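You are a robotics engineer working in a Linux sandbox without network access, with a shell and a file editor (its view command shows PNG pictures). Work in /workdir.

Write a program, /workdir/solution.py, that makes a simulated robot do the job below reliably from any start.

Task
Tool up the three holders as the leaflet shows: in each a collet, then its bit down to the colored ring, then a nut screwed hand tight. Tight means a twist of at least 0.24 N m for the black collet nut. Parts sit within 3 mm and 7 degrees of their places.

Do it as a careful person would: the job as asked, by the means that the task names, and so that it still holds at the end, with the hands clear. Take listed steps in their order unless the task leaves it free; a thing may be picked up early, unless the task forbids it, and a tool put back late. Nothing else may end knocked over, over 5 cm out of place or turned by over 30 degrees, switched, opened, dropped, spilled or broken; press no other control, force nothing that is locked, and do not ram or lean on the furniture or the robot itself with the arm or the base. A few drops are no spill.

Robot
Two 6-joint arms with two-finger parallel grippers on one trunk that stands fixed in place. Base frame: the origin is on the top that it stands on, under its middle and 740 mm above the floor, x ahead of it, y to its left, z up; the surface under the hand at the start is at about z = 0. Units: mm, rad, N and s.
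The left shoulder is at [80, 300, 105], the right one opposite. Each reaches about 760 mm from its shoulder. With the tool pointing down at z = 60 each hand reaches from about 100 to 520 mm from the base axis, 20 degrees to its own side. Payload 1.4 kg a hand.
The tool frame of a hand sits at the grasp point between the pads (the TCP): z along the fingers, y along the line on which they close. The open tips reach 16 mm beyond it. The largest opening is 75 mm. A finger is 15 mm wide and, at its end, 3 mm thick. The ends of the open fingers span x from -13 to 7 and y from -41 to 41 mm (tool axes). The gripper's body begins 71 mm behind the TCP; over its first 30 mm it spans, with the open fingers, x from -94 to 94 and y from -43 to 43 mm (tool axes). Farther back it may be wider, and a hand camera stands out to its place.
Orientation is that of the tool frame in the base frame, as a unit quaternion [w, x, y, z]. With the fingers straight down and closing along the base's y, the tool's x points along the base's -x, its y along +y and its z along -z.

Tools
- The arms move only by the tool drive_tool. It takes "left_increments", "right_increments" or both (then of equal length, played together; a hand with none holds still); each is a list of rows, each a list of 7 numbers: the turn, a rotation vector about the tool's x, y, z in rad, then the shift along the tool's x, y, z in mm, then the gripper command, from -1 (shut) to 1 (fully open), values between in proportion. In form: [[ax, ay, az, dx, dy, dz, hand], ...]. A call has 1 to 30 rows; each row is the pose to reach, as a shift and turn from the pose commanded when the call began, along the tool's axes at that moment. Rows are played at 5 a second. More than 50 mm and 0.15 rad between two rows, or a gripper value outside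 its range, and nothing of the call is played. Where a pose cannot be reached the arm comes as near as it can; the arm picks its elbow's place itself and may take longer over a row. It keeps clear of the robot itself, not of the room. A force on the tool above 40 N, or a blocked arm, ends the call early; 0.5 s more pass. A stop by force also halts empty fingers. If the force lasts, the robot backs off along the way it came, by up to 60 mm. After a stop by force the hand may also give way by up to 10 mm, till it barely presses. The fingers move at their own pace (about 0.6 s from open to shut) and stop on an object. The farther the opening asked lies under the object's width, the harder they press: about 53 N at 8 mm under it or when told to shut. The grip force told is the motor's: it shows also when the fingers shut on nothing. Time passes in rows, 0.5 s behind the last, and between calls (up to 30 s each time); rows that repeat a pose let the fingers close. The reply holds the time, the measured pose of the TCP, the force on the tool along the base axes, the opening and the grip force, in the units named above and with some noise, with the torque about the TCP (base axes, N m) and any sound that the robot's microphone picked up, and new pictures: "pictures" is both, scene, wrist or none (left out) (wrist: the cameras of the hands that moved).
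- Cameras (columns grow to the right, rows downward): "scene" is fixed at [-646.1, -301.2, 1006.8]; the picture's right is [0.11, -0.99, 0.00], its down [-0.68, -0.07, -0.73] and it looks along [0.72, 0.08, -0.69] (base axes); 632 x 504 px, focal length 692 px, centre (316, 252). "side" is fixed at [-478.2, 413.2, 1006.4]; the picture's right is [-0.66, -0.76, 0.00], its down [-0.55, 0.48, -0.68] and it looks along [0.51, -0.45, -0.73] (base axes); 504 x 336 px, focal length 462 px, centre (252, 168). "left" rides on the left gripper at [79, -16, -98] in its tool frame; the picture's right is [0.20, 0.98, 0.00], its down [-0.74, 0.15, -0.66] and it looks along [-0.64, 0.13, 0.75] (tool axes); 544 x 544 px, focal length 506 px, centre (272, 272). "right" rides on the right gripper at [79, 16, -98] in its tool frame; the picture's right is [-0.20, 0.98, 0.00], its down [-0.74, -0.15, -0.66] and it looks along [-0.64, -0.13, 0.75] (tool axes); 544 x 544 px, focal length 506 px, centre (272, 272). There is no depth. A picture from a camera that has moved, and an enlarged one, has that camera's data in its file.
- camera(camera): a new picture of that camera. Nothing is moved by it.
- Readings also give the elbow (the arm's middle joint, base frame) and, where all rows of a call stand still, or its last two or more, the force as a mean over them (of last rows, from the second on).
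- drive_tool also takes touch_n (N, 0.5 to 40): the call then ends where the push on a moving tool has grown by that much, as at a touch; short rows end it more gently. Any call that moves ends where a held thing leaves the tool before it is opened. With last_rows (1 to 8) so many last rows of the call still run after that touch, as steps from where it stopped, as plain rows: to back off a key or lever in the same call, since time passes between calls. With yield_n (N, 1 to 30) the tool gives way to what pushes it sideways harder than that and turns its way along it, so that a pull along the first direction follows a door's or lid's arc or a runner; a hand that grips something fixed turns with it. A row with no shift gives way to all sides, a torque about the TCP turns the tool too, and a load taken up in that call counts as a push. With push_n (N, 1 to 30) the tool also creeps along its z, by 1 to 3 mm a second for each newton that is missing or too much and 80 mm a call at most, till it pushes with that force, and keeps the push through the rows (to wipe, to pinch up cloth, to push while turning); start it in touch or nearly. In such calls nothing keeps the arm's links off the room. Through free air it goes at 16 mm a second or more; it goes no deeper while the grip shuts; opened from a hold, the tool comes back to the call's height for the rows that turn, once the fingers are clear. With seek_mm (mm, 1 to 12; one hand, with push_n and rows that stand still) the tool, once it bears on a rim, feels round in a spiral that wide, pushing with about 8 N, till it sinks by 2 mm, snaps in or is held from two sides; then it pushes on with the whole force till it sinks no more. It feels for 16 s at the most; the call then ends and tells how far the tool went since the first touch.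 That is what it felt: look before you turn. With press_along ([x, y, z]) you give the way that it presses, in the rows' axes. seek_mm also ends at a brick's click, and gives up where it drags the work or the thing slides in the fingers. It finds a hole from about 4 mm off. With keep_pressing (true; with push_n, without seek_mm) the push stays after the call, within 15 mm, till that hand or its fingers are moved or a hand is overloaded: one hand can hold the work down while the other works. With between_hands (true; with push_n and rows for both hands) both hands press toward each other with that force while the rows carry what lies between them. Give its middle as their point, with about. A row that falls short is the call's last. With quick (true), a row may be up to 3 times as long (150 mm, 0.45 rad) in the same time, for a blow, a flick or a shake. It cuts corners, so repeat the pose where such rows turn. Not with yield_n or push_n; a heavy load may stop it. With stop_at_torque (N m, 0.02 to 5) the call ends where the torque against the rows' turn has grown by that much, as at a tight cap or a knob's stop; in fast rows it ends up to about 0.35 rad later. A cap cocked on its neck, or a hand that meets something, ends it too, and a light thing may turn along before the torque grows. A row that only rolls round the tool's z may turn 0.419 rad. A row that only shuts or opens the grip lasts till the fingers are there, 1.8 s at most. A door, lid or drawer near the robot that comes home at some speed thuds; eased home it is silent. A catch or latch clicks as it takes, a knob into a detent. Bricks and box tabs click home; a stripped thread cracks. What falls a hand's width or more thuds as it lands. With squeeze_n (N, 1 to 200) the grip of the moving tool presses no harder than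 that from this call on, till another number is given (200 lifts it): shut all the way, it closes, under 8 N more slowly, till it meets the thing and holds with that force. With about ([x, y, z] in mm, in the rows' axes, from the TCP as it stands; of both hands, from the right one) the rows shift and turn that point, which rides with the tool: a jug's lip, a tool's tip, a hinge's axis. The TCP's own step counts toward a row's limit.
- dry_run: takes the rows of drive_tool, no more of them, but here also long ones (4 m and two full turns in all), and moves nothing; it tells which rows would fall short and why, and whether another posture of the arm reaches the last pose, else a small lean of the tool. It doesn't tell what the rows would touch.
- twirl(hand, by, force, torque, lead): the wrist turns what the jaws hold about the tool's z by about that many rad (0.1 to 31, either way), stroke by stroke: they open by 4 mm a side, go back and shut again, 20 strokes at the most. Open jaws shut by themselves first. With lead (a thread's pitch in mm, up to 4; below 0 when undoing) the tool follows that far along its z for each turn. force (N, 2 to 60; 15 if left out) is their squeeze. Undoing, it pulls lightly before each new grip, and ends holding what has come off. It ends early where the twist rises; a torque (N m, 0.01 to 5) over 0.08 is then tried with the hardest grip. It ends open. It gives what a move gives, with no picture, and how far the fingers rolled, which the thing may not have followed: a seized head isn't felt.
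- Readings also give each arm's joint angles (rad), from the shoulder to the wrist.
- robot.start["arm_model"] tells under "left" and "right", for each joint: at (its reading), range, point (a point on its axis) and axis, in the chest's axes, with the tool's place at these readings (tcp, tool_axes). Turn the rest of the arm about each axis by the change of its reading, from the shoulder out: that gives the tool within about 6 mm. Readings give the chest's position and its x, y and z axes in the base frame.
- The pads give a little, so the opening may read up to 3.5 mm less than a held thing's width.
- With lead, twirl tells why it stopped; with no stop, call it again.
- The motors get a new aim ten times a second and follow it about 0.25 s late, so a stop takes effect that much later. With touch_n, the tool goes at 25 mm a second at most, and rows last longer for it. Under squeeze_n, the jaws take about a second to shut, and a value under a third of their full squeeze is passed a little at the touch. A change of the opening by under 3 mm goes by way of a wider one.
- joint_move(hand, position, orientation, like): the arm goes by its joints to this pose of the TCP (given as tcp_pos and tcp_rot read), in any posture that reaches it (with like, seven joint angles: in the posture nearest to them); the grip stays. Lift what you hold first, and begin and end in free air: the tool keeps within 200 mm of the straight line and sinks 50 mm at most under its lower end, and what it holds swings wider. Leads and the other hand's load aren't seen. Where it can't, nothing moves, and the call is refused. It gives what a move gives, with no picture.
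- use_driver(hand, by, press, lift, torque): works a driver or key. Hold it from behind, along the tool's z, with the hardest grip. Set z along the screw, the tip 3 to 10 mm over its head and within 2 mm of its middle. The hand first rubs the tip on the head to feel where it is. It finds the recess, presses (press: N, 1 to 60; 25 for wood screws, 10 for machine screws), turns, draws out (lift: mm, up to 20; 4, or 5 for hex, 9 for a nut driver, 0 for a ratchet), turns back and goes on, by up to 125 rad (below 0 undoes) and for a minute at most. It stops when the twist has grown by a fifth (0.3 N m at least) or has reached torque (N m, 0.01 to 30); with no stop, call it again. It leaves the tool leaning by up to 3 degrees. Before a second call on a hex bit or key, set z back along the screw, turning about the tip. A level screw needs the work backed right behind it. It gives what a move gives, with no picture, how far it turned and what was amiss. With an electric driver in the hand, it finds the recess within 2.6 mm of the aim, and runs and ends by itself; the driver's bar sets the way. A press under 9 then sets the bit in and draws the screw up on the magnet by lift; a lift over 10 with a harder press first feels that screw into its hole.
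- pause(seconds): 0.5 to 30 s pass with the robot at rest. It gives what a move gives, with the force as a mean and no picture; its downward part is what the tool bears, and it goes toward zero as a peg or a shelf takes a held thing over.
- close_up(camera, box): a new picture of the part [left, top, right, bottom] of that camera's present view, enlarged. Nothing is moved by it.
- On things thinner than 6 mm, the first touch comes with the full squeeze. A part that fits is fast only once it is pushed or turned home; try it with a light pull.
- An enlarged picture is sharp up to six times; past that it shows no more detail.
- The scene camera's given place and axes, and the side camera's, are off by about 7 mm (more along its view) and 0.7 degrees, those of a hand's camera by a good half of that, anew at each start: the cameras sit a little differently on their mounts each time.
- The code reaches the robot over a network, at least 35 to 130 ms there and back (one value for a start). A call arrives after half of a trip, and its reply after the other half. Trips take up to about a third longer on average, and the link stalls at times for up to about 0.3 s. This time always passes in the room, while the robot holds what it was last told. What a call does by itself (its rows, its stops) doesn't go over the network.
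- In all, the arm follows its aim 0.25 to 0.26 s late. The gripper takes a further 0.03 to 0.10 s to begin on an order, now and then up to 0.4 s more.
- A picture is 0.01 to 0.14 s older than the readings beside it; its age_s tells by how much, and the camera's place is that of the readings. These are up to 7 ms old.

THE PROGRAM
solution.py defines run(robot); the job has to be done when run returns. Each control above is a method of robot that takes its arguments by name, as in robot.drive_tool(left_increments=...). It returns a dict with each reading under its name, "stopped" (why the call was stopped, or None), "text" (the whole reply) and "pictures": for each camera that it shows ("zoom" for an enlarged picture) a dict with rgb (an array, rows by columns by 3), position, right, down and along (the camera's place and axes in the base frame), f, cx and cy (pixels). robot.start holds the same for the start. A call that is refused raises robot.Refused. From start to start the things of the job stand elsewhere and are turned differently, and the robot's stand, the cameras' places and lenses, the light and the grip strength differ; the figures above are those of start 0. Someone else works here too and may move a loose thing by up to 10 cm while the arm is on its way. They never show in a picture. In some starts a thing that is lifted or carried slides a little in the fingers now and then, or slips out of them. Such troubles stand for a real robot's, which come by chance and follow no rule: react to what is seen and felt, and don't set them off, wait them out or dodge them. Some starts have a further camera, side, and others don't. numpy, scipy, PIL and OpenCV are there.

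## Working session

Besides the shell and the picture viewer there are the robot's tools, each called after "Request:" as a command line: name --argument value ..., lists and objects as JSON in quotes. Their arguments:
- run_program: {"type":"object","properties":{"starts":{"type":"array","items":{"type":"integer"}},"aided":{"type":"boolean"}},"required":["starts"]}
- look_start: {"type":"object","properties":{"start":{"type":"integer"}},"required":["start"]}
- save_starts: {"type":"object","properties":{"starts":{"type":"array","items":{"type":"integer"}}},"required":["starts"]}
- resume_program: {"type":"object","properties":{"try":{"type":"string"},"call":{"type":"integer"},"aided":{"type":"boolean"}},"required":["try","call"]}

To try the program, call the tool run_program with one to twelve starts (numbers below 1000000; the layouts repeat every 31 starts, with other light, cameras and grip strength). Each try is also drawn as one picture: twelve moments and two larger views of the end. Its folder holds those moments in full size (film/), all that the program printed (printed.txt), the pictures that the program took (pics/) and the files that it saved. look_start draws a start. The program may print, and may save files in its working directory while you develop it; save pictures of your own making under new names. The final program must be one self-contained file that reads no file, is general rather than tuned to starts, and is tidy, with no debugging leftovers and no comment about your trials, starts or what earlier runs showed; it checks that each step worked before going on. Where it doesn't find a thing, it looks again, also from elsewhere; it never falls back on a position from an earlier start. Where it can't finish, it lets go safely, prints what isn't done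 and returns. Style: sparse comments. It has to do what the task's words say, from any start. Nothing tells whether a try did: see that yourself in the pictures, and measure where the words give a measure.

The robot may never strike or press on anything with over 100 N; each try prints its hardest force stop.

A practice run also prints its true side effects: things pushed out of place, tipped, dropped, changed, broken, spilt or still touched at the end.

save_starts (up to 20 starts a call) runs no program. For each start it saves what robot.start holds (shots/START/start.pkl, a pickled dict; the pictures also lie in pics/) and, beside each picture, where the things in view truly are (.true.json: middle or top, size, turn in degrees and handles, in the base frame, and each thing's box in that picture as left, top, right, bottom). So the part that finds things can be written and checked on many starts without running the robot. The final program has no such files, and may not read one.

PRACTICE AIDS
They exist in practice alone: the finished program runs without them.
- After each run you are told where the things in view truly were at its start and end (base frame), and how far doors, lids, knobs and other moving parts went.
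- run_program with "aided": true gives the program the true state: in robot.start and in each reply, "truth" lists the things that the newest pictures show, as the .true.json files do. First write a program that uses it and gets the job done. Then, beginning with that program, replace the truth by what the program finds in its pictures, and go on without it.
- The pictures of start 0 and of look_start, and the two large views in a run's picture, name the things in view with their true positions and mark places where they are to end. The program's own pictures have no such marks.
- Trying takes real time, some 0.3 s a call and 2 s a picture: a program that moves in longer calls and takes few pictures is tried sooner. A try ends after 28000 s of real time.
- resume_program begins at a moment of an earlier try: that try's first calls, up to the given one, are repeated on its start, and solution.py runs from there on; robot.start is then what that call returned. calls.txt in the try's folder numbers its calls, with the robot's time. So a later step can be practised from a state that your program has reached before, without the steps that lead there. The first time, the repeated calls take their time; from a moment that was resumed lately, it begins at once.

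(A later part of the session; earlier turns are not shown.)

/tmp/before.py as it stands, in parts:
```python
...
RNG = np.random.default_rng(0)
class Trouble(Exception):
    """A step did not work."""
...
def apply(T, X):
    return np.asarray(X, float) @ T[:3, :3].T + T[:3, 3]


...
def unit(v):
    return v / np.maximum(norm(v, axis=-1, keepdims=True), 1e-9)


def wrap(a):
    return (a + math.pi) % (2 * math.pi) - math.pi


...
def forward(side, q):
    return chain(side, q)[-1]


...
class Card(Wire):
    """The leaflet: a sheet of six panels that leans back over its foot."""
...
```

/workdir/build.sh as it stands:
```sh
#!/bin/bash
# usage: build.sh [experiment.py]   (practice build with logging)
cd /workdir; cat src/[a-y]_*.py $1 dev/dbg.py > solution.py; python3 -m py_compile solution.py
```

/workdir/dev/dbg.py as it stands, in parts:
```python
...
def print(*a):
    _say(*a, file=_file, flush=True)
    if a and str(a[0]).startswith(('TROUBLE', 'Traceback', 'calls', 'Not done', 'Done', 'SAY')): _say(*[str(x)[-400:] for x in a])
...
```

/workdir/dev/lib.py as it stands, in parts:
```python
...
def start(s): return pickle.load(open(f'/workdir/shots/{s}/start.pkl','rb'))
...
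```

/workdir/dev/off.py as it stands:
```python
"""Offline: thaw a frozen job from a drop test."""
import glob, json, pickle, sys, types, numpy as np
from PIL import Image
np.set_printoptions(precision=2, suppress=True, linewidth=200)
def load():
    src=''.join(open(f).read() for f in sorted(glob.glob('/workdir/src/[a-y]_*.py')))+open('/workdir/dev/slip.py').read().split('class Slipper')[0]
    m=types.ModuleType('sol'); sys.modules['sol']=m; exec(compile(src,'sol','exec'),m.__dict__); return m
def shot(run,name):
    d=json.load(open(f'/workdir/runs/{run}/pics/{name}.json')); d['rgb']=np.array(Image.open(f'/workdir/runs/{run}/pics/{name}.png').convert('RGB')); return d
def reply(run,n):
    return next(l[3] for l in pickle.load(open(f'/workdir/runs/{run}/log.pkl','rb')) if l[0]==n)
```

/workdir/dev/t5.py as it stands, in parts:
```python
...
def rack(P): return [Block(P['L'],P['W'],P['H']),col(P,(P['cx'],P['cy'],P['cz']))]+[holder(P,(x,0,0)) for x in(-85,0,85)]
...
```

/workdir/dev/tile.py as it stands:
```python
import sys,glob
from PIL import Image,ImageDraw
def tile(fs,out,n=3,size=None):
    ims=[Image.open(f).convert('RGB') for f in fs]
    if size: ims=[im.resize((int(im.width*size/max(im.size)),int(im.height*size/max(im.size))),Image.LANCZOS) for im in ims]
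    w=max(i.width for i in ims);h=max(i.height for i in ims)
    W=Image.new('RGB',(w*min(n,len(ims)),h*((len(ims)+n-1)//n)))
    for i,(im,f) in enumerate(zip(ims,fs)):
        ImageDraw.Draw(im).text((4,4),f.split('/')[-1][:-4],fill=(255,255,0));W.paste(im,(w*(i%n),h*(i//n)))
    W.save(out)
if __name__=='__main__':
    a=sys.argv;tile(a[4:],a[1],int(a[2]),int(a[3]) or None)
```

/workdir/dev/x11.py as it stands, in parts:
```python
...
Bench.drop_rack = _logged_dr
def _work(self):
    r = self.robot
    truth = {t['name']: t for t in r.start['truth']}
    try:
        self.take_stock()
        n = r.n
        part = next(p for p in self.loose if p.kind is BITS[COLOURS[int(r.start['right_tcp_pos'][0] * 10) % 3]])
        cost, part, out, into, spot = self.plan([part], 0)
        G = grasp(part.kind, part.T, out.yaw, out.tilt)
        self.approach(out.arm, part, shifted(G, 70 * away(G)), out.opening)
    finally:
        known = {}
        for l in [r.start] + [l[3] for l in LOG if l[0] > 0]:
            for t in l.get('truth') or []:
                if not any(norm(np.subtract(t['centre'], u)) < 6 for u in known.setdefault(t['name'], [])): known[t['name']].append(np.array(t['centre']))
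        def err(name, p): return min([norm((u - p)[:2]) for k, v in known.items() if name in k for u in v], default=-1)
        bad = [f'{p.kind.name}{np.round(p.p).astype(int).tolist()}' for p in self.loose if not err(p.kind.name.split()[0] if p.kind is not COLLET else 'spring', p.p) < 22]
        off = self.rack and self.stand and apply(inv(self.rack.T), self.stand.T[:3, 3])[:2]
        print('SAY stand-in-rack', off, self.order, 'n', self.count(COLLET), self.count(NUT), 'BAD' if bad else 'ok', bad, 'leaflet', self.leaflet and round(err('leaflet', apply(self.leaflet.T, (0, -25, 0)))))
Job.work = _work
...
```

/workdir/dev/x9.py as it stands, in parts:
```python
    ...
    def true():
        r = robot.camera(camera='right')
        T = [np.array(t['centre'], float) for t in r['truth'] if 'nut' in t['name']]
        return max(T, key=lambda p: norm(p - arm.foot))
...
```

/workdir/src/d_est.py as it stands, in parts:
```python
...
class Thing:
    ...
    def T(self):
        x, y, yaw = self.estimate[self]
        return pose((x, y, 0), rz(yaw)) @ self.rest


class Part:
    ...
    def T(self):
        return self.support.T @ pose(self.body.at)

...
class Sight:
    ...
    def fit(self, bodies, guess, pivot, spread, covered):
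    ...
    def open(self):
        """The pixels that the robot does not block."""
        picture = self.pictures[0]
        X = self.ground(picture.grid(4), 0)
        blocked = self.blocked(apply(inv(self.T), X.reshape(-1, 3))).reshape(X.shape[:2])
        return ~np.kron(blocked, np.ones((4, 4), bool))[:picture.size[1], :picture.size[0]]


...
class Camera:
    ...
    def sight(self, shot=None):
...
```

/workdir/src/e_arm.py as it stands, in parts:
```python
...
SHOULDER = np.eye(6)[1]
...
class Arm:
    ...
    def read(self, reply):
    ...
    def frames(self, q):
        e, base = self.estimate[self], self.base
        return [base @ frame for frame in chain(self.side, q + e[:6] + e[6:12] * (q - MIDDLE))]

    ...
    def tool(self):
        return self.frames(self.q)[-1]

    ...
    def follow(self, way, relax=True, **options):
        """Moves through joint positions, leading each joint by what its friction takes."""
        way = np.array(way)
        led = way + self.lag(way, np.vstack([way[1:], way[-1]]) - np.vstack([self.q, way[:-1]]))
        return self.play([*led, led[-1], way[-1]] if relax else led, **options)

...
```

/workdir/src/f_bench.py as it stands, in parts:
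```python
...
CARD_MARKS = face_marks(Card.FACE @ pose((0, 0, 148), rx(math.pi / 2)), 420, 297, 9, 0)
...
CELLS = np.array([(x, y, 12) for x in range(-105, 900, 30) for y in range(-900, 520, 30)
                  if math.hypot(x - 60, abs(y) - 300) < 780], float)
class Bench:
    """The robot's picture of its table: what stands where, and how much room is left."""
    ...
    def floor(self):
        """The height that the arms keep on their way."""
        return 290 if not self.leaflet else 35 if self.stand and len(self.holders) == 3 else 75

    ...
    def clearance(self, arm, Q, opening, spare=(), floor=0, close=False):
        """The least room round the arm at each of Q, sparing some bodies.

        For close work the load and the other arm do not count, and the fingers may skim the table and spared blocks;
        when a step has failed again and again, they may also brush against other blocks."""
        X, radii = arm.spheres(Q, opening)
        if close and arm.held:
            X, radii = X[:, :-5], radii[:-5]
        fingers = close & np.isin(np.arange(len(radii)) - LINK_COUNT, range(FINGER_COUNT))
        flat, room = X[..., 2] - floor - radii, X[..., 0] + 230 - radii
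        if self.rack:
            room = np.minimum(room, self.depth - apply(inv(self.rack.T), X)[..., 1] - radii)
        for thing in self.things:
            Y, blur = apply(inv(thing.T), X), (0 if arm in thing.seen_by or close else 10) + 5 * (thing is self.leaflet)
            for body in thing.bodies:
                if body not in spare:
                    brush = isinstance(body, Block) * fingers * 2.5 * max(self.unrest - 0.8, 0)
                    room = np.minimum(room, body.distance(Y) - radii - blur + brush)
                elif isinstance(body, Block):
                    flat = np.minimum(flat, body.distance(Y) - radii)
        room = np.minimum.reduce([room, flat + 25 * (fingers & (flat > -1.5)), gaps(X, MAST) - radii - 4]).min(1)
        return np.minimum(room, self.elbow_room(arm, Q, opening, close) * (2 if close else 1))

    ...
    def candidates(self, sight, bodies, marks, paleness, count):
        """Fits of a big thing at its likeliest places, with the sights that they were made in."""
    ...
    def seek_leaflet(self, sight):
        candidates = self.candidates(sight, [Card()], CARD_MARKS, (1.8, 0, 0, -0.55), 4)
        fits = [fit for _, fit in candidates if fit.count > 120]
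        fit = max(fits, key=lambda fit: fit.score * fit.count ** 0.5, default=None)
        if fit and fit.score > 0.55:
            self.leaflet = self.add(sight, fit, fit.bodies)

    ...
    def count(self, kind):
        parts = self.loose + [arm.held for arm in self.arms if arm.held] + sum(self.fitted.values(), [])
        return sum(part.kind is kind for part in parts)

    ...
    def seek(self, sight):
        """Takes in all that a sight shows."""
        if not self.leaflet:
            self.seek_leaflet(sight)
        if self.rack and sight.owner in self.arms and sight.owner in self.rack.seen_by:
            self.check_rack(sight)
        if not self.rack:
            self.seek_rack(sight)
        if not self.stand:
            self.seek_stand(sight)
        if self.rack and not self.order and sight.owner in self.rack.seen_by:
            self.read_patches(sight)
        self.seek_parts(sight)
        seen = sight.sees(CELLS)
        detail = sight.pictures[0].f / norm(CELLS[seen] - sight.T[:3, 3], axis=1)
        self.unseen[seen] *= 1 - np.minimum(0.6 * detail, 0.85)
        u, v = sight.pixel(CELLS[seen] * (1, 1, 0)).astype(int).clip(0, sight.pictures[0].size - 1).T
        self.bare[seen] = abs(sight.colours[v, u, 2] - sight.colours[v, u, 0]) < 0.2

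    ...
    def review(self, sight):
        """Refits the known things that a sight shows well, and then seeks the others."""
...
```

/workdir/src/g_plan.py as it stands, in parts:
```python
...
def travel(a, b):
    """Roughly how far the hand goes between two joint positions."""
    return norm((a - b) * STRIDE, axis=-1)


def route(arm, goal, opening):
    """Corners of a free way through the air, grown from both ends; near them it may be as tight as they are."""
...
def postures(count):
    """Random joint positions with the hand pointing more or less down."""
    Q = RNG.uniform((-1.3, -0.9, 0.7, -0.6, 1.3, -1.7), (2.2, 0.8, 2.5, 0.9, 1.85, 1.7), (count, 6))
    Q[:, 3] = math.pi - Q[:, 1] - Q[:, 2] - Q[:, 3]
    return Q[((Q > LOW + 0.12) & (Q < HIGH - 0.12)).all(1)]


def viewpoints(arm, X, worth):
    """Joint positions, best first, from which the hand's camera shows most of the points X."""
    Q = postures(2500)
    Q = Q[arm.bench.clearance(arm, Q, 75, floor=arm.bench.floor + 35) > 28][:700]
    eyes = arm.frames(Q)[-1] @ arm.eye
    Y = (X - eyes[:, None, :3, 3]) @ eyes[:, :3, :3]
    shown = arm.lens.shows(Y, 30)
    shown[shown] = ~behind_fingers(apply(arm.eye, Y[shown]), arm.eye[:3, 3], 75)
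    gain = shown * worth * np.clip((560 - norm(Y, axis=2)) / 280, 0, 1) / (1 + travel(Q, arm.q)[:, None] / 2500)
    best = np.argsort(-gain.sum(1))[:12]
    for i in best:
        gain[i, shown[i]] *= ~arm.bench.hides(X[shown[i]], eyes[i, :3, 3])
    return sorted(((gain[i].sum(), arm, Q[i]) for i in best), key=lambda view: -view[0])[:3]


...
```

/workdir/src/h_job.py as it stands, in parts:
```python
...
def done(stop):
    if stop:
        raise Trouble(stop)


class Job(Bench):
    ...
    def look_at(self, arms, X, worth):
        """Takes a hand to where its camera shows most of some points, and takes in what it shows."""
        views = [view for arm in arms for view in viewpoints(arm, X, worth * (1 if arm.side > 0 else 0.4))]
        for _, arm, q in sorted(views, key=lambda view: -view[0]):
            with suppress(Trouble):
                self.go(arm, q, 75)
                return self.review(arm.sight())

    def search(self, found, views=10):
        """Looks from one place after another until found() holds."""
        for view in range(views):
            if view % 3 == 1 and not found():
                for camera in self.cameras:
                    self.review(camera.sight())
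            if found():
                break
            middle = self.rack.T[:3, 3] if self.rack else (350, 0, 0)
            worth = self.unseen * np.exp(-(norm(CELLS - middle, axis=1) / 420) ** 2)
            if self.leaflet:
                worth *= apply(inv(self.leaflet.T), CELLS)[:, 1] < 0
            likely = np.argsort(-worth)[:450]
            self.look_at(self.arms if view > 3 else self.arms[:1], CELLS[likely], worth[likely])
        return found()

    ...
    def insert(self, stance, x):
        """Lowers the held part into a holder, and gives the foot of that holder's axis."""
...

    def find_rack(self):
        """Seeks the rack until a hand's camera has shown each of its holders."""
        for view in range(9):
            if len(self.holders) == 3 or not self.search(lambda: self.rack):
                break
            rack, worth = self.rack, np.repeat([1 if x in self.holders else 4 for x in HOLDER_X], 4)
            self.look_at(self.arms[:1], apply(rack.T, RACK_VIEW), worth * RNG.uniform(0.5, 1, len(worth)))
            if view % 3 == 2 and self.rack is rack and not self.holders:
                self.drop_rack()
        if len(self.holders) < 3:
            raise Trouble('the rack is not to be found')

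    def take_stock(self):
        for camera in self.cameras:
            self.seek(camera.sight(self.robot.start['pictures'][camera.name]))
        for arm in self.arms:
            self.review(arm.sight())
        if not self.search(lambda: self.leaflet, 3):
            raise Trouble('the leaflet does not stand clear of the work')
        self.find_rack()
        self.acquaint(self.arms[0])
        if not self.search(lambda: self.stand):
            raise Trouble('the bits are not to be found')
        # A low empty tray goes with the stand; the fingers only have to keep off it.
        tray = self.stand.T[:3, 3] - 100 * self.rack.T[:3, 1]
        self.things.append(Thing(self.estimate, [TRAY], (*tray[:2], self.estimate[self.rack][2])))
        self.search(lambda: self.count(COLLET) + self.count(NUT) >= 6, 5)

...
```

Request:
save_starts --starts '[3000,3001,3002,3003,3004,3005,3006,3007,3008,3010,3013,3014,3015,3016,3017,3018,3019,3020,3021,3022]'

```text
shots/3000: start.pkl, pics/000_scene.true.json, pics/000_right.true.json, pics/000_left.true.json, pics/000_side.true.json
shots/3001: start.pkl, pics/000_scene.true.json, pics/000_right.true.json, pics/000_left.true.json, pics/000_side.true.json
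shots/3002: start.pkl, pics/000_scene.true.json, pics/000_right.true.json, pics/000_left.true.json, pics/000_side.true.json
shots/3003: start.pkl, pics/000_scene.true.json, pics/000_right.true.json, pics/000_left.true.json, pics/000_side.true.json
shots/3004: start.pkl, pics/000_scene.true.json, pics/000_right.true.json, pics/000_left.true.json, pics/000_side.true.json
shots/3005: start.pkl, pics/000_scene.true.json, pics/000_right.true.json, pics/000_left.true.json, pics/000_side.true.json
shots/3006: start.pkl, pics/000_scene.true.json, pics/000_right.true.json, pics/000_left.true.json, pics/000_side.true.json
shots/3007: start.pkl, pics/000_scene.true.json, pics/000_right.true.json, pics/000_left.true.json, pics/000_side.true.json
shots/3008: start.pkl, pics/000_scene.true.json, pics/000_right.true.json, pics/000_left.true.json, pics/000_side.true.json
shots/3010: start.pkl, pics/000_scene.true.json, pics/000_right.true.json, pics/000_left.true.json, pics/000_side.true.json
shots/3013: start.pkl, pics/000_scene.true.json, pics/000_right.true.json, pics/000_left.true.json, pics/000_side.true.json
shots/3014: start.pkl, pics/000_scene.true.json, pics/000_right.true.json, pics/000_left.true.json, pics/000_side.true.json
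shots/3015: start.pkl, pics/000_scene.true.json, pics/000_right.true.json, pics/000_left.true.json, pics/000_side.true.json
shots/3016: start.pkl, pics/000_scene.true.json, pics/000_right.true.json, pics/000_left.true.json, pics/000_side.true.json
shots/3017: start.pkl, pics/000_scene.true.json, pics/000_right.true.json, pics/000_left.true.json, pics/000_side.true.json
shots/3018: start.pkl, pics/000_scene.true.json, pics/000_right.true.json, pics/000_left.true.json, pics/000_side.true.json
shots/3019: start.pkl, pics/000_scene.true.json, pics/000_right.true.json, pics/000_left.true.json, pics/000_side.true.json
shots/3020: start.pkl, pics/000_scene.true.json, pics/000_right.true.json, pics/000_left.true.json, pics/000_side.true.json
shots/3021: start.pkl, pics/000_scene.true.json, pics/000_right.true.json, pics/000_left.true.json, pics/000_side.true.json
shots/3022: start.pkl, pics/000_scene.true.json, pics/000_right.true.json, pics/000_left.true.json, pics/000_side.true.json
```

Request:
save_starts --starts '[3023,3024,3025,3026,3027,3028,3029,3030,3031,3032,3033,3034,3035,3036,3037,3038,3039,3041,3044,3045]'

```text
shots/3023: start.pkl, pics/000_scene.true.json, pics/000_right.true.json, pics/000_left.true.json, pics/000_side.true.json
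shots/3024: start.pkl, pics/000_scene.true.json, pics/000_right.true.json, pics/000_left.true.json, pics/000_side.true.json
shots/3025: start.pkl, pics/000_scene.true.json, pics/000_right.true.json, pics/000_left.true.json, pics/000_side.true.json
shots/3026: start.pkl, pics/000_scene.true.json, pics/000_right.true.json, pics/000_left.true.json, pics/000_side.true.json
shots/3027: start.pkl, pics/000_scene.true.json, pics/000_right.true.json, pics/000_left.true.json, pics/000_side.true.json
shots/3028: start.pkl, pics/000_scene.true.json, pics/000_right.true.json, pics/000_left.true.json, pics/000_side.true.json
shots/3029: start.pkl, pics/000_scene.true.json, pics/000_right.true.json, pics/000_left.true.json, pics/000_side.true.json
shots/3030: start.pkl, pics/000_scene.true.json, pics/000_right.true.json, pics/000_left.true.json, pics/000_side.true.json
shots/3031: start.pkl, pics/000_scene.true.json, pics/000_right.true.json, pics/000_left.true.json, pics/000_side.true.json
shots/3032: start.pkl, pics/000_scene.true.json, pics/000_right.true.json, pics/000_left.true.json, pics/000_side.true.json
shots/3033: start.pkl, pics/000_scene.true.json, pics/000_right.true.json, pics/000_left.true.json, pics/000_side.true.json
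shots/3034: start.pkl, pics/000_scene.true.json, pics/000_right.true.json, pics/000_left.true.json, pics/000_side.true.json
shots/3035: start.pkl, pics/000_scene.true.json, pics/000_right.true.json, pics/000_left.true.json, pics/000_side.true.json
shots/3036: start.pkl, pics/000_scene.true.json, pics/000_right.true.json, pics/000_left.true.json, pics/000_side.true.json
shots/3037: start.pkl, pics/000_scene.true.json, pics/000_right.true.json, pics/000_left.true.json, pics/000_side.true.json
shots/3038: start.pkl, pics/000_scene.true.json, pics/000_right.true.json, pics/000_left.true.json, pics/000_side.true.json
shots/3039: start.pkl, pics/000_scene.true.json, pics/000_right.true.json, pics/000_left.true.json, pics/000_side.true.json
shots/3041: start.pkl, pics/000_scene.true.json, pics/000_right.true.json, pics/000_left.true.json, pics/000_side.true.json
shots/3044: start.pkl, pics/000_scene.true.json, pics/000_right.true.json, pics/000_left.true.json, pics/000_side.true.json
shots/3045: start.pkl, pics/000_scene.true.json, pics/000_right.true.json, pics/000_left.true.json, pics/000_side.true.json
```

Request:
save_starts --starts '[3046,3047,3048,3049,3050,3051,3052,3053,3054,3055,3056,3057,3058,3059,3060,3061,3062,3063,3064,3065]'

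```text
shots/3046: start.pkl, pics/000_scene.true.json, pics/000_right.true.json, pics/000_left.true.json, pics/000_side.true.json
shots/3047: start.pkl, pics/000_scene.true.json, pics/000_right.true.json, pics/000_left.true.json, pics/000_side.true.json
shots/3048: start.pkl, pics/000_scene.true.json, pics/000_right.true.json, pics/000_left.true.json, pics/000_side.true.json
shots/3049: start.pkl, pics/000_scene.true.json, pics/000_right.true.json, pics/000_left.true.json, pics/000_side.true.json
shots/3050: start.pkl, pics/000_scene.true.json, pics/000_right.true.json, pics/000_left.true.json, pics/000_side.true.json
shots/3051: start.pkl, pics/000_scene.true.json, pics/000_right.true.json, pics/000_left.true.json, pics/000_side.true.json
shots/3052: start.pkl, pics/000_scene.true.json, pics/000_right.true.json, pics/000_left.true.json, pics/000_side.true.json
shots/3053: start.pkl, pics/000_scene.true.json, pics/000_right.true.json, pics/000_left.true.json, pics/000_side.true.json
shots/3054: start.pkl, pics/000_scene.true.json, pics/000_right.true.json, pics/000_left.true.json, pics/000_side.true.json
shots/3055: start.pkl, pics/000_scene.true.json, pics/000_right.true.json, pics/000_left.true.json, pics/000_side.true.json
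shots/3056: start.pkl, pics/000_scene.true.json, pics/000_right.true.json, pics/000_left.true.json, pics/000_side.true.json
shots/3057: start.pkl, pics/000_scene.true.json, pics/000_right.true.json, pics/000_left.true.json, pics/000_side.true.json
shots/3058: start.pkl, pics/000_scene.true.json, pics/000_right.true.json, pics/000_left.true.json, pics/000_side.true.json
shots/3059: start.pkl, pics/000_scene.true.json, pics/000_right.true.json, pics/000_left.true.json, pics/000_side.true.json
shots/3060: start.pkl, pics/000_scene.true.json, pics/000_right.true.json, pics/000_left.true.json, pics/000_side.true.json
shots/3061: start.pkl, pics/000_scene.true.json, pics/000_right.true.json, pics/000_left.true.json, pics/000_side.true.json
shots/3062: start.pkl, pics/000_scene.true.json, pics/000_right.true.json, pics/000_left.true.json, pics/000_side.true.json
shots/3063: start.pkl, pics/000_scene.true.json, pics/000_right.true.json, pics/000_left.true.json, pics/000_side.true.json
shots/3064: start.pkl, pics/000_scene.true.json, pics/000_right.true.json, pics/000_left.true.json, pics/000_side.true.json
shots/3065: start.pkl, pics/000_scene.true.json, pics/000_right.true.json, pics/000_left.true.json, pics/000_side.true.json
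```

Request:
save_starts --starts '[3066,3067,3068,3069,3070,3072,3075,3076,3077,3078,3079,3080,3081,3082,3083,3084,3085,3086,3087,3088]'

```text
shots/3066: start.pkl, pics/000_scene.true.json, pics/000_right.true.json, pics/000_left.true.json, pics/000_side.true.json
shots/3067: start.pkl, pics/000_scene.true.json, pics/000_right.true.json, pics/000_left.true.json, pics/000_side.true.json
shots/3068: start.pkl, pics/000_scene.true.json, pics/000_right.true.json, pics/000_left.true.json, pics/000_side.true.json
shots/3069: start.pkl, pics/000_scene.true.json, pics/000_right.true.json, pics/000_left.true.json, pics/000_side.true.json
shots/3070: start.pkl, pics/000_scene.true.json, pics/000_right.true.json, pics/000_left.true.json, pics/000_side.true.json
shots/3072: start.pkl, pics/000_scene.true.json, pics/000_right.true.json, pics/000_left.true.json, pics/000_side.true.json
shots/3075: start.pkl, pics/000_scene.true.json, pics/000_right.true.json, pics/000_left.true.json, pics/000_side.true.json
shots/3076: start.pkl, pics/000_scene.true.json, pics/000_right.true.json, pics/000_left.true.json, pics/000_side.true.json
shots/3077: start.pkl, pics/000_scene.true.json, pics/000_right.true.json, pics/000_left.true.json, pics/000_side.true.json
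shots/3078: start.pkl, pics/000_scene.true.json, pics/000_right.true.json, pics/000_left.true.json, pics/000_side.true.json
shots/3079: start.pkl, pics/000_scene.true.json, pics/000_right.true.json, pics/000_left.true.json, pics/000_side.true.json
shots/3080: start.pkl, pics/000_scene.true.json, pics/000_right.true.json, pics/000_left.true.json, pics/000_side.true.json
shots/3081: start.pkl, pics/000_scene.true.json, pics/000_right.true.json, pics/000_left.true.json, pics/000_side.true.json
shots/3082: start.pkl, pics/000_scene.true.json, pics/000_right.true.json, pics/000_left.true.json, pics/000_side.true.json
shots/3083: start.pkl, pics/000_scene.true.json, pics/000_right.true.json, pics/000_left.true.json, pics/000_side.true.json
shots/3084: start.pkl, pics/000_scene.true.json, pics/000_right.true.json, pics/000_left.true.json, pics/000_side.true.json
shots/3085: start.pkl, pics/000_scene.true.json, pics/000_right.true.json, pics/000_left.true.json, pics/000_side.true.json
shots/3086: start.pkl, pics/000_scene.true.json, pics/000_right.true.json, pics/000_left.true.json, pics/000_side.true.json
shots/3087: start.pkl, pics/000_scene.true.json, pics/000_right.true.json, pics/000_left.true.json, pics/000_side.true.json
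shots/3088: start.pkl, pics/000_scene.true.json, pics/000_right.true.json, pics/000_left.true.json, pics/000_side.true.json
```

```bash
cd /workdir && cat > dev/first.py <<'EOF'
"""Offline: the first look (start pictures only) on saved starts."""
import sys, glob, json, pickle, time, numpy as np, cv2
sys.path.insert(0,'/workdir/dev')
from off import load
cv2.setNumThreads(1)
m=load()
class Fake:
    class Refused(Exception): pass
    def __init__(s,start): s.start=start
    def camera(s,camera): return {'pictures':{camera:s.start['pictures'][camera]}}
    def close_up(s,camera,box):
        p=dict(s.start['pictures'][camera]); l,t,r,b=box; h,w=p['rgb'].shape[:2]; k=min(w/(r-l),2.)
        im=cv2.resize(p['rgb'][t:b,l:r],None,fx=k,fy=k,interpolation=cv2.INTER_CUBIC)
        p.update(rgb=im,f=p['f']*k,cx=(p['cx']-l)*k,cy=(p['cy']-t)*k); return {'pictures':{'zoom':p}}
def truth(s):
    out={}
    for f in glob.glob(f'/workdir/shots/{s}/pics/*.true.json'):
        for t in json.load(open(f))['things']:
            if not any(u['centre']==t['centre'] for u in out.setdefault(t['name'],[])): out[t['name']].append(t)
    return out
def first(s,parts=False):
    S=pickle.load(open(f'/workdir/shots/{s}/start.pkl','rb')); m.RNG=np.random.default_rng(0)
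    J=m.Job(Fake(S))
    if not parts: J.seek_parts=lambda sight:None
    for c in J.cameras: J.seek(c.sight(S['pictures'][c.name]))
    for a in J.arms: J.review(a.sight())
    return J,S
if __name__=='__main__':
    for s in sys.argv[1:]:
        J,S=first(s); T=truth(s); out=[s,'L%d'%(int(s)%31),len(J.cameras)]
        lf=T.get('tooling leaflet')
        if not J.leaflet: out.append('NOLEAF')
        elif lf:
            d=m.apply(m.inv(J.leaflet.T),lf[0]['centre'])[:2]; a=np.degrees(m.wrap(J.estimate[J.leaflet][2]-np.radians(lf[0]['yaw'])))
            out.append(f'leaf {d.round()} {a:.0f}'+(' BADLEAF' if abs(d[0])>25 or abs(d[1])>35 or abs(a)>4 else ''))
        bits={c:T[k][0] for c in m.COLOURS for k in T if k.startswith(c)}
        if 'blue' in bits and 'green' in bits:
            b,g=(np.array(bits[c]['centre'])*(1,1,0) for c in('blue','green')); u=m.unit(g-b); rack=b+270*u-50*np.cross(m.UP,u)
            if J.rack:
                e=m.norm(J.rack.T[:3,3]-rack); out.append(f'rack {e:.0f}'+(' BADRACK' if e>30 else ''))
        if not J.rack: out.append('norack')
        if not J.stand: out.append('nostand')
        for p in J.loose:
            c=p.kind.name.split()[0]
            if c in bits and m.norm((p.p-bits[c]['centre'])[:2])>25: out.append('BADBIT')
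        out.append(J.order if J.order!=list(m.COLOURS) else 'order ok'); out.append(len(J.holders))
        print(*out,flush=True)
EOF
python3 - <<'EOF'
def sub(f,a,b):
    p='/workdir/src/'+f; s=open(p).read(); assert s.count(a)==1,(f,a); open(p,'w').write(s.replace(a,b))
sub('f_bench.py',"""        flat, room = X[..., 2] - floor - radii, X[..., 0] + 230 - radii
""","""        flat = X[..., 2] - np.where(np.arange(len(radii)) < 6, min(floor, 70), floor) - radii
        room = X[..., 0] + 230 - radii
""")
EOF
L=$(ls shots | awk '$1>=2000'); time (echo $L | tr ' ' '\n' | OMP_NUM_THREADS=1 OPENBLAS_NUM_THREADS=1 xargs -n 25 -P 2 python3 dev/first.py > /tmp/first.txt 2>&1); wc -l /tmp/first.txt; grep -c norack /tmp/first.txt; grep -c nostand /tmp/first.txt; grep "BAD\|NOLEAF\|Error\|\['" /tmp/first.txt
```

```text
100 /tmp/first.txt
2
28
3024 L17 2 leaf [-29.  -6.] 0 BADLEAF rack 9 None 0
3066 L28 2 leaf [ 47. -10.] -1 BADLEAF rack 1 None 1
real	2m12.597s
user	4m15.449s
sys	0m3.242s
```

```bash
cd /workdir && cp old/final_v6.py /tmp/keep.py && awk '{print $3}' /tmp/first.txt | sort | uniq -c; grep -o "leaf \[.*\] -\?[0-9]*" /tmp/first.txt | tr -d '[]' | awk '{print $2,$3,$4}' | sort -n | awk 'NR<=6||NR>=95' | tr '\n' ';'; echo; grep norack /tmp/first.txt; grep -c "order ok" /tmp/first.txt; grep -o "rack [0-9]*" /tmp/first.txt | awk '{print $2}' | sort -n | tail -5 | tr '\n' ' '; diff -r src old/src_v6 | grep -c '^[<>]'
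```

```text
    100 2
-29. -6. 0;-16. -6. -0;-15. -19. -1;-14. -7. -0;-13. 5. -1;-10. -5. -2;17. -3. 0;18. -2. 0;18. 17. -1;19. -12. 1;22. 13. 1;47. -10. -1;
2008 L24 2 leaf [-5.  6.] 0 norack nostand None 0
3029 L22 2 leaf [-1. -2.] -0 norack nostand None 0
42
20 20 20 20 22 154
```

```bash
cd /workdir && python3 dev/tile.py v/a.png 4 480 shots/3024/pics/000_{scene,side,left,right}.png shots/3066/pics/000_{scene,side,left,right}.png
```

```text
(no output)
```

View /workdir/v/a.png

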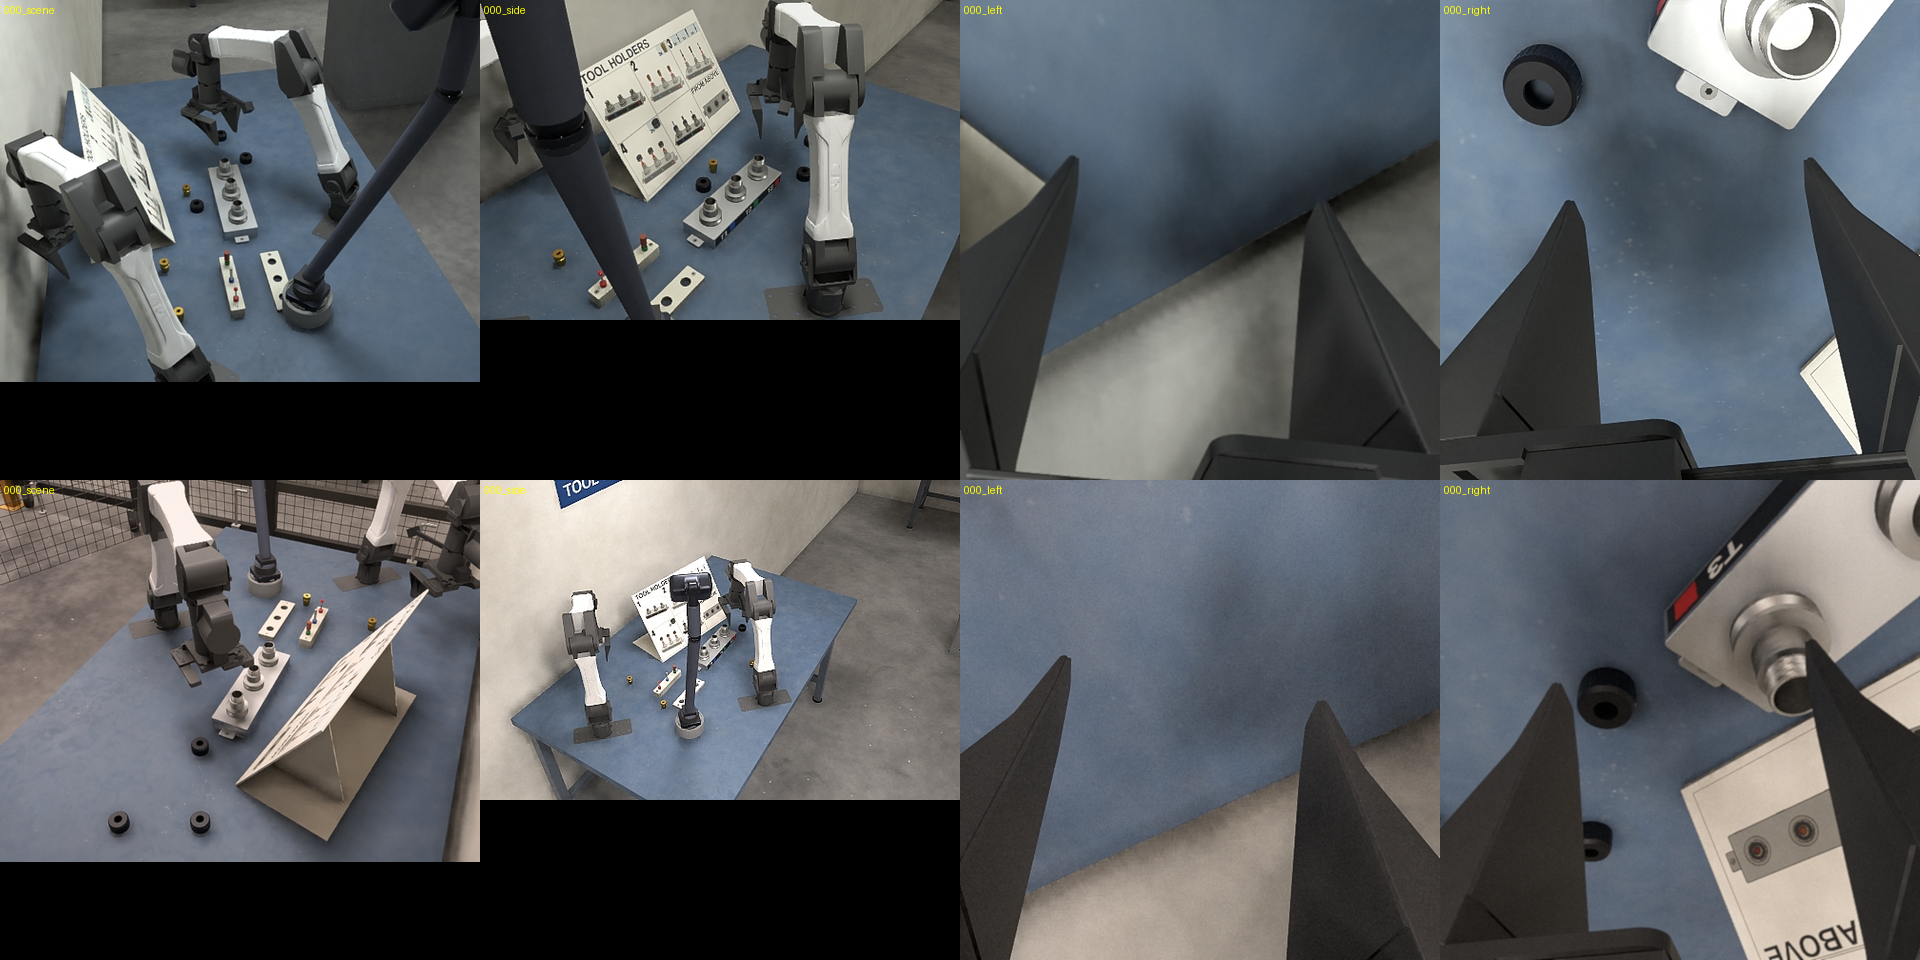

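```bash
cd /workdir && grep -n "rack 154\|154" /tmp/first.txt | head -3; cat > dev/leaf.py <<'EOF'
import sys; sys.path.insert(0,'/workdir/dev')
from first import *
for s in sys.argv[1:]:
    S=pickle.load(open(f'/workdir/shots/{s}/start.pkl','rb')); lf=truth(s).get('tooling leaflet')
    if not lf: continue
    J=m.Job(Fake(S)); m.RNG=np.random.default_rng(0)
    for c in J.cameras:
        sight=c.sight(S['pictures'][c.name])
        fits=[f for _,f in J.candidates(sight,[m.Card()],m.CARD_MARKS,(1.8,0,0,-0.55),4) if f.count>120]
        f=max(fits,key=lambda f:f.score*f.count**.5,default=None)
        if not f: line=f'{s} {c.name} 0 0 0 0 0 0'
        else:
            T=sight.T@f.T; d=m.apply(m.inv(T),lf[0]['centre']); F=T@m.Card.FACE
            facing=m.unit(sight.T[:3,3]-m.apply(F,(0,0,148)))@-F[:3,1]
            line=f"{s} {c.name} {f.score:.2f} {f.count} {facing:.2f} {d[0]:.0f} {d[1]:.0f} {np.degrees(m.wrap(np.arctan2(T[1,0],T[0,0])-np.radians(lf[0]['yaw']))):.0f}"
        sys.stdout.write(line+'\n'); sys.stdout.flush()
EOF
ls shots | awk '$1>=2000' | OMP_NUM_THREADS=1 OPENBLAS_NUM_THREADS=1 xargs -n 25 -P 2 python3 dev/leaf.py > /tmp/leaf.txt 2>&1; python3 - <<'EOF'
import numpy as np
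R=[l.split() for l in open('/tmp/leaf.txt')]
A=np.array([r[2:] for r in R],float)
for lo,hi in ((0,.01),(.01,.55),(.55,.65),(.65,.75),(.75,.85),(.85,1.01)):
    k=(A[:,0]>=lo)&(A[:,0]<hi); e=np.hypot(A[k,3],A[k,4])
    print(lo,hi,k.sum(),'scene',sum(r[1]=='scene' for r,kk in zip(R,k) if kk),np.sort(e)[::-1][:8].round())
for r,a in zip(R,A):
    if a[0]>=.55 and np.hypot(a[3],a[4])>27: print(*r)
EOF
```

```text
0 0.01 0 scene 0 []
0.01 0.55 4 scene 0 [182. 101.  71.  54.]
0.55 0.65 25 scene 3 [50. 35. 35. 35. 28. 26. 18. 16.]
0.65 0.75 80 scene 22 [472. 218.  81.  42.  38.  37.  34.  30.]
0.75 0.85 48 scene 36 [53. 37. 33. 26. 26. 26. 25. 22.]
0.85 1.01 43 scene 39 [24. 24. 22. 19. 19. 18. 17. 17.]
2005 scene 0.65 284 0.76 28 26 -0
2009 side 0.70 283 0.35 -34 4 0
2012 scene 0.71 323 0.78 14 26 0
2012 side 0.65 411 0.41 30 4 -1
3022 scene 0.80 411 0.45 26 21 -0
3023 side 0.69 411 0.00 -212 -422 180
2015 side 0.63 411 0.43 -35 -1 -0
3025 side 0.77 411 0.22 -36 -7 -0
2022 side 0.80 411 0.20 -52 -10 -0
3004 side 0.71 411 0.05 -41 -7 -1
3035 scene 0.71 411 0.17 -35 -11 -1
3065 side 0.58 411 0.77 37 34 1
3066 scene 0.68 411 0.11 81 -8 -0
3041 side 0.64 331 0.46 -35 -5 2
3045 side 0.62 411 0.42 35 -1 -1
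3054 side 0.71 409 -0.00 -77 -204 180
3083 side 0.64 328 0.72 26 11 -0
```

```bash
cd /workdir && awk '$2=="scene" && $5<0.25' /tmp/leaf.txt; python3 - <<'EOF'
def sub(f,a,b):
    p='/workdir/src/'+f; s=open(p).read(); assert s.count(a)==1,(f,a); open(p,'w').write(s.replace(a,b))
F,G,H='f_bench.py','g_plan.py','h_job.py'
sub(F,"""        candidates = self.candidates(sight, [Card()], CARD_MARKS, (1.8, 0, 0, -0.55), 4)
        fits = [fit for _, fit in candidates if fit.count > 120]
""","""        candidates = self.candidates(sight, [Card()], CARD_MARKS, (1.8, 0, 0, -0.55), 4)
        # Seen nearly edge on, the sheet fits in many places.
        fits = [fit for _, fit in candidates if fit.count > 120 and unit(inv(fit.T @ Card.FACE)[:3, 3])[1] < -0.22]
""")
sub(F,"return 290 if not self.leaflet","return 275 if not self.leaflet")
sub(G,"""    gain = shown * worth * np.clip((560 - norm(Y, axis=2)) / 280, 0, 1) / (1 + travel(Q, arm.q)[:, None] / 2500)
""","""    nearness = np.clip((525 + arm.bench.floor - norm(Y, axis=2)) / 280, 0, 1)
    gain = shown * worth * nearness / (1 + travel(Q, arm.q)[:, None] / 2500)
""")
sub(H,"""        if not self.search(lambda: self.leaflet, 3):
            raise Trouble('the leaflet does not stand clear of the work')
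        self.find_rack()
""","""        if not self.leaflet:
            self.find_leaflet(self.arms[0])
        self.find_rack()
""")
sub(H,"""    def find_rack(self):
""","""    def find_leaflet(self, arm):
        \"\"\"Seeks the leaflet from high up, for an arm cannot go low while it is not known where that stands.\"\"\"
        done(arm.follow(np.linspace(arm.q, arm.q - 0.8 * SHOULDER, 12)[1:]))
        for view in range(6):
            middle = apply(self.rack.T, (0, 200, 120)) if self.rack else (550, 0, 120)
            X = middle + RNG.normal(size=3) * (25, 25, 0) * view + RNG.normal(size=(80, 3)) * (100, 100, 60)
            self.look_at([arm], X, np.ones(len(X)))
            if self.leaflet:
                return
        raise Trouble('the leaflet does not stand clear of the work')

    def find_rack(self):
""")
sub(H,"""            if self.leaflet:
                worth *= apply(inv(self.leaflet.T), CELLS)[:, 1] < 0
""","""            worth *= apply(inv(self.leaflet.T), CELLS)[:, 1] < 0
""")
EOF
cat > dev/t23.py <<'EOF'
import sys; sys.path.insert(0,'/workdir/dev')
from first import *
for s in ('3066','3035','2000'):
    J,S=first(s); a=J.arms[0]; lf=J.leaflet
    print(s,'leaflet',lf and m.apply(m.inv(lf.T),truth(s)['tooling leaflet'][0]['centre']).round(), 'q',a.q.round(2))
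    for fl in (75,275):
        Q=m.postures(2500); print(' floor',fl,(J.clearance(a,Q,75,floor=fl+35)>28).sum(),len(Q))
    if lf: J.things.remove(lf)
    J.leaflet=None
    a.q=a.q-0.8*m.SHOULDER; print(' lifted',a.tool[:3,3].round(),J.clearance(a,a.q,75,floor=275))
    X=m.apply(J.rack.T,(0,200,120))+m.RNG.normal(size=(80,3))*(100,100,60)
    for g,_,q in m.viewpoints(a,X,np.ones(80)):
        T=a.frames(q)[-1]@a.eye; print('  view',round(g,1),q.round(2),T[:3,3].round(),T[:3,2].round(2),len(m.route(a,q,75)))
EOF
python3 dev/t23.py
```

```text
3035 scene 0.71 411 0.17 -35 -11 -1
3066 scene 0.68 411 0.11 81 -8 -0
3066 leaflet None q [0.01 0.44 1.29 1.42 1.55 0.02]
 floor 75 238 1212
 floor 275 2 1235
 lifted [ 288. -294.  348.] [53.88]
  view 8.7 [ 0.29 -0.09  1.06  1.29  1.75 -0.59] [ 267. -309.  385.] [ 0.92  0.39 -0.03] 2
  view 2.7 [0.13 0.07 0.82 1.39 1.58 1.48] [ 345. -137.  478.] [ 0.6  -0.58 -0.55] 2
  view 0.0 [0.06 0.   0.98 1.41 1.65 1.59] [ 360. -163.  456.] [ 0.42 -0.67 -0.61] 2
3035 leaflet None q [0.01 0.44 1.29 1.42 1.55 0.02]
 floor 75 235 1217
 floor 275 6 1236
 lifted [ 285. -294.  354.] [48.17]
  view 20.1 [ 0.19 -0.09  1.21  1.13  1.64 -1.2 ] [ 334. -368.  405.] [ 0.7   0.69 -0.18] 2
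  view 0.0 [-0.63 -0.28  1.23  1.33  1.69 -0.97] [ 124. -486.  404.] [ 0.98 -0.18 -0.13] 2
  view 0.0 [-0.31  0.07  0.93  1.3   1.62 -1.28] [ 292. -506.  428.] [ 0.91  0.32 -0.26] 2
2000 leaflet [  8.   8. 133.] q [0.01 0.45 1.29 1.42 1.55 0.02]
 floor 75 225 1206
 floor 275 5 1206
 lifted [ 290. -294.  346.] [54.]
  view 38.5 [1.36 0.12 0.91 1.27 1.51 1.61] [ 10.  68. 468.] [ 0.67  0.36 -0.65] 2
  view 28.4 [ 0.73  0.14  0.8   1.38  1.5  -0.43] [ 264. -157.  371.] [ 0.59  0.8  -0.05] 2
```

```bash
cd /workdir && python3 - <<'EOF'
def sub(f,a,b):
    p='/workdir/src/'+f; s=open(p).read(); assert s.count(a)==1,(f,a); open(p,'w').write(s.replace(a,b))
F,G,H='f_bench.py','g_plan.py','h_job.py'
sub(F,"return 275 if not self.leaflet","return 262 if not self.leaflet")
sub(G,"""    Q = postures(2500)
""","""    Q = postures(60000)
    Q = Q[forward(arm.side, Q)[:, 2, 3] > arm.bench.floor + 75][:1200]
""")
s=open('/workdir/dev/t23.py').read().replace("275","262").replace("Q=m.postures(2500);","Q=m.postures(60000); Q=Q[m.forward(1,Q)[:,2,3]>fl+75][:1200];").replace("    for g,_,q in m.viewpoints(a,X,np.ones(80)):","    t=time.time(); V=m.viewpoints(a,X,np.ones(80)); print(' cpu',round(time.time()-t,2))\n    for g,_,q in V:")
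open('/workdir/dev/t23.py','w').write(s)
s=open('/workdir/dev/x11.py').read()
s=s.replace("def _work(self):","""_sl = Bench.seek_leaflet
def _blind_sl(self, sight):
    if sight.owner in self.arms or not BLIND(self.robot): _sl(self, sight)
Bench.seek_leaflet = _blind_sl
BLIND = lambda r: True
def _work(self):""").replace("""'leaflet', self.leaflet and round(err('leaflet', apply(self.leaflet.T, (0, -25, 0)))))""","""'leaflet', self.leaflet and round(err('leaflet', apply(self.leaflet.T, (0, 0, 0)))))""")
s=s.replace("    truth = {t['name']: t for t in r.start['truth']}\n","    if BLIND(r): self.cameras = self.cameras[:1]\n")
open('/workdir/dev/x11.py','w').write(s)
EOF
python3 dev/t23.py; ./build.sh dev/x11.py
```

```text
3066 leaflet None q [0.01 0.44 1.29 1.42 1.55 0.02]
 floor 75 869 1200
 floor 262 160 411
 lifted [ 288. -294.  348.] [53.88]
 cpu 0.06
  view 50.6 [ 0.52 -0.07  1.17  1.35  1.84 -1.61] [ 348. -296.  445.] [ 0.37  0.7  -0.61] 2
  view 50.5 [0.45 0.11 1.   1.23 1.32 1.42] [290. -36. 450.] [ 0.74 -0.13 -0.65] 2
  view 50.4 [ 0.48 -0.38  1.47  1.18  1.42  1.65] [197. -80. 456.] [ 0.7  -0.2  -0.68] 2
3035 leaflet None q [0.01 0.44 1.29 1.42 1.55 0.02]
 floor 75 897 1200
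 floor 262 236 427
 lifted [ 285. -294.  354.] [48.17]
 cpu 0.06
  view 51.0 [ 0.49 -0.28  1.4   1.18  1.33  1.6 ] [183. -71. 459.] [ 0.77 -0.07 -0.64] 2
  view 48.8 [ 0.08 -0.11  1.2   1.34  1.62 -1.62] [ 330. -409.  433.] [ 0.52  0.68 -0.52] 2
  view 46.7 [ 0.22 -0.19  1.29  1.24  1.76 -1.7 ] [ 328. -380.  457.] [ 0.52  0.66 -0.55] 2
2000 leaflet [  8.   8. 133.] q [0.01 0.45 1.29 1.42 1.55 0.02]
 floor 75 856 1200
 floor 262 182 452
 lifted [ 290. -294.  346.] [54.]
 cpu 0.09
  view 40.4 [ 1.04 -0.08  1.09  1.27  1.44  1.67] [101.  19. 485.] [ 0.7   0.16 -0.69] 2
  view 38.0 [ 0.77  0.18  0.78  1.3   1.71 -1.65] [ 386. -165.  466.] [ 0.12  0.88 -0.46] 2
  view 37.7 [1.23 0.06 0.95 1.33 1.65 0.69] [ 68. -24. 383.] [ 0.8   0.56 -0.2 ] 2
```

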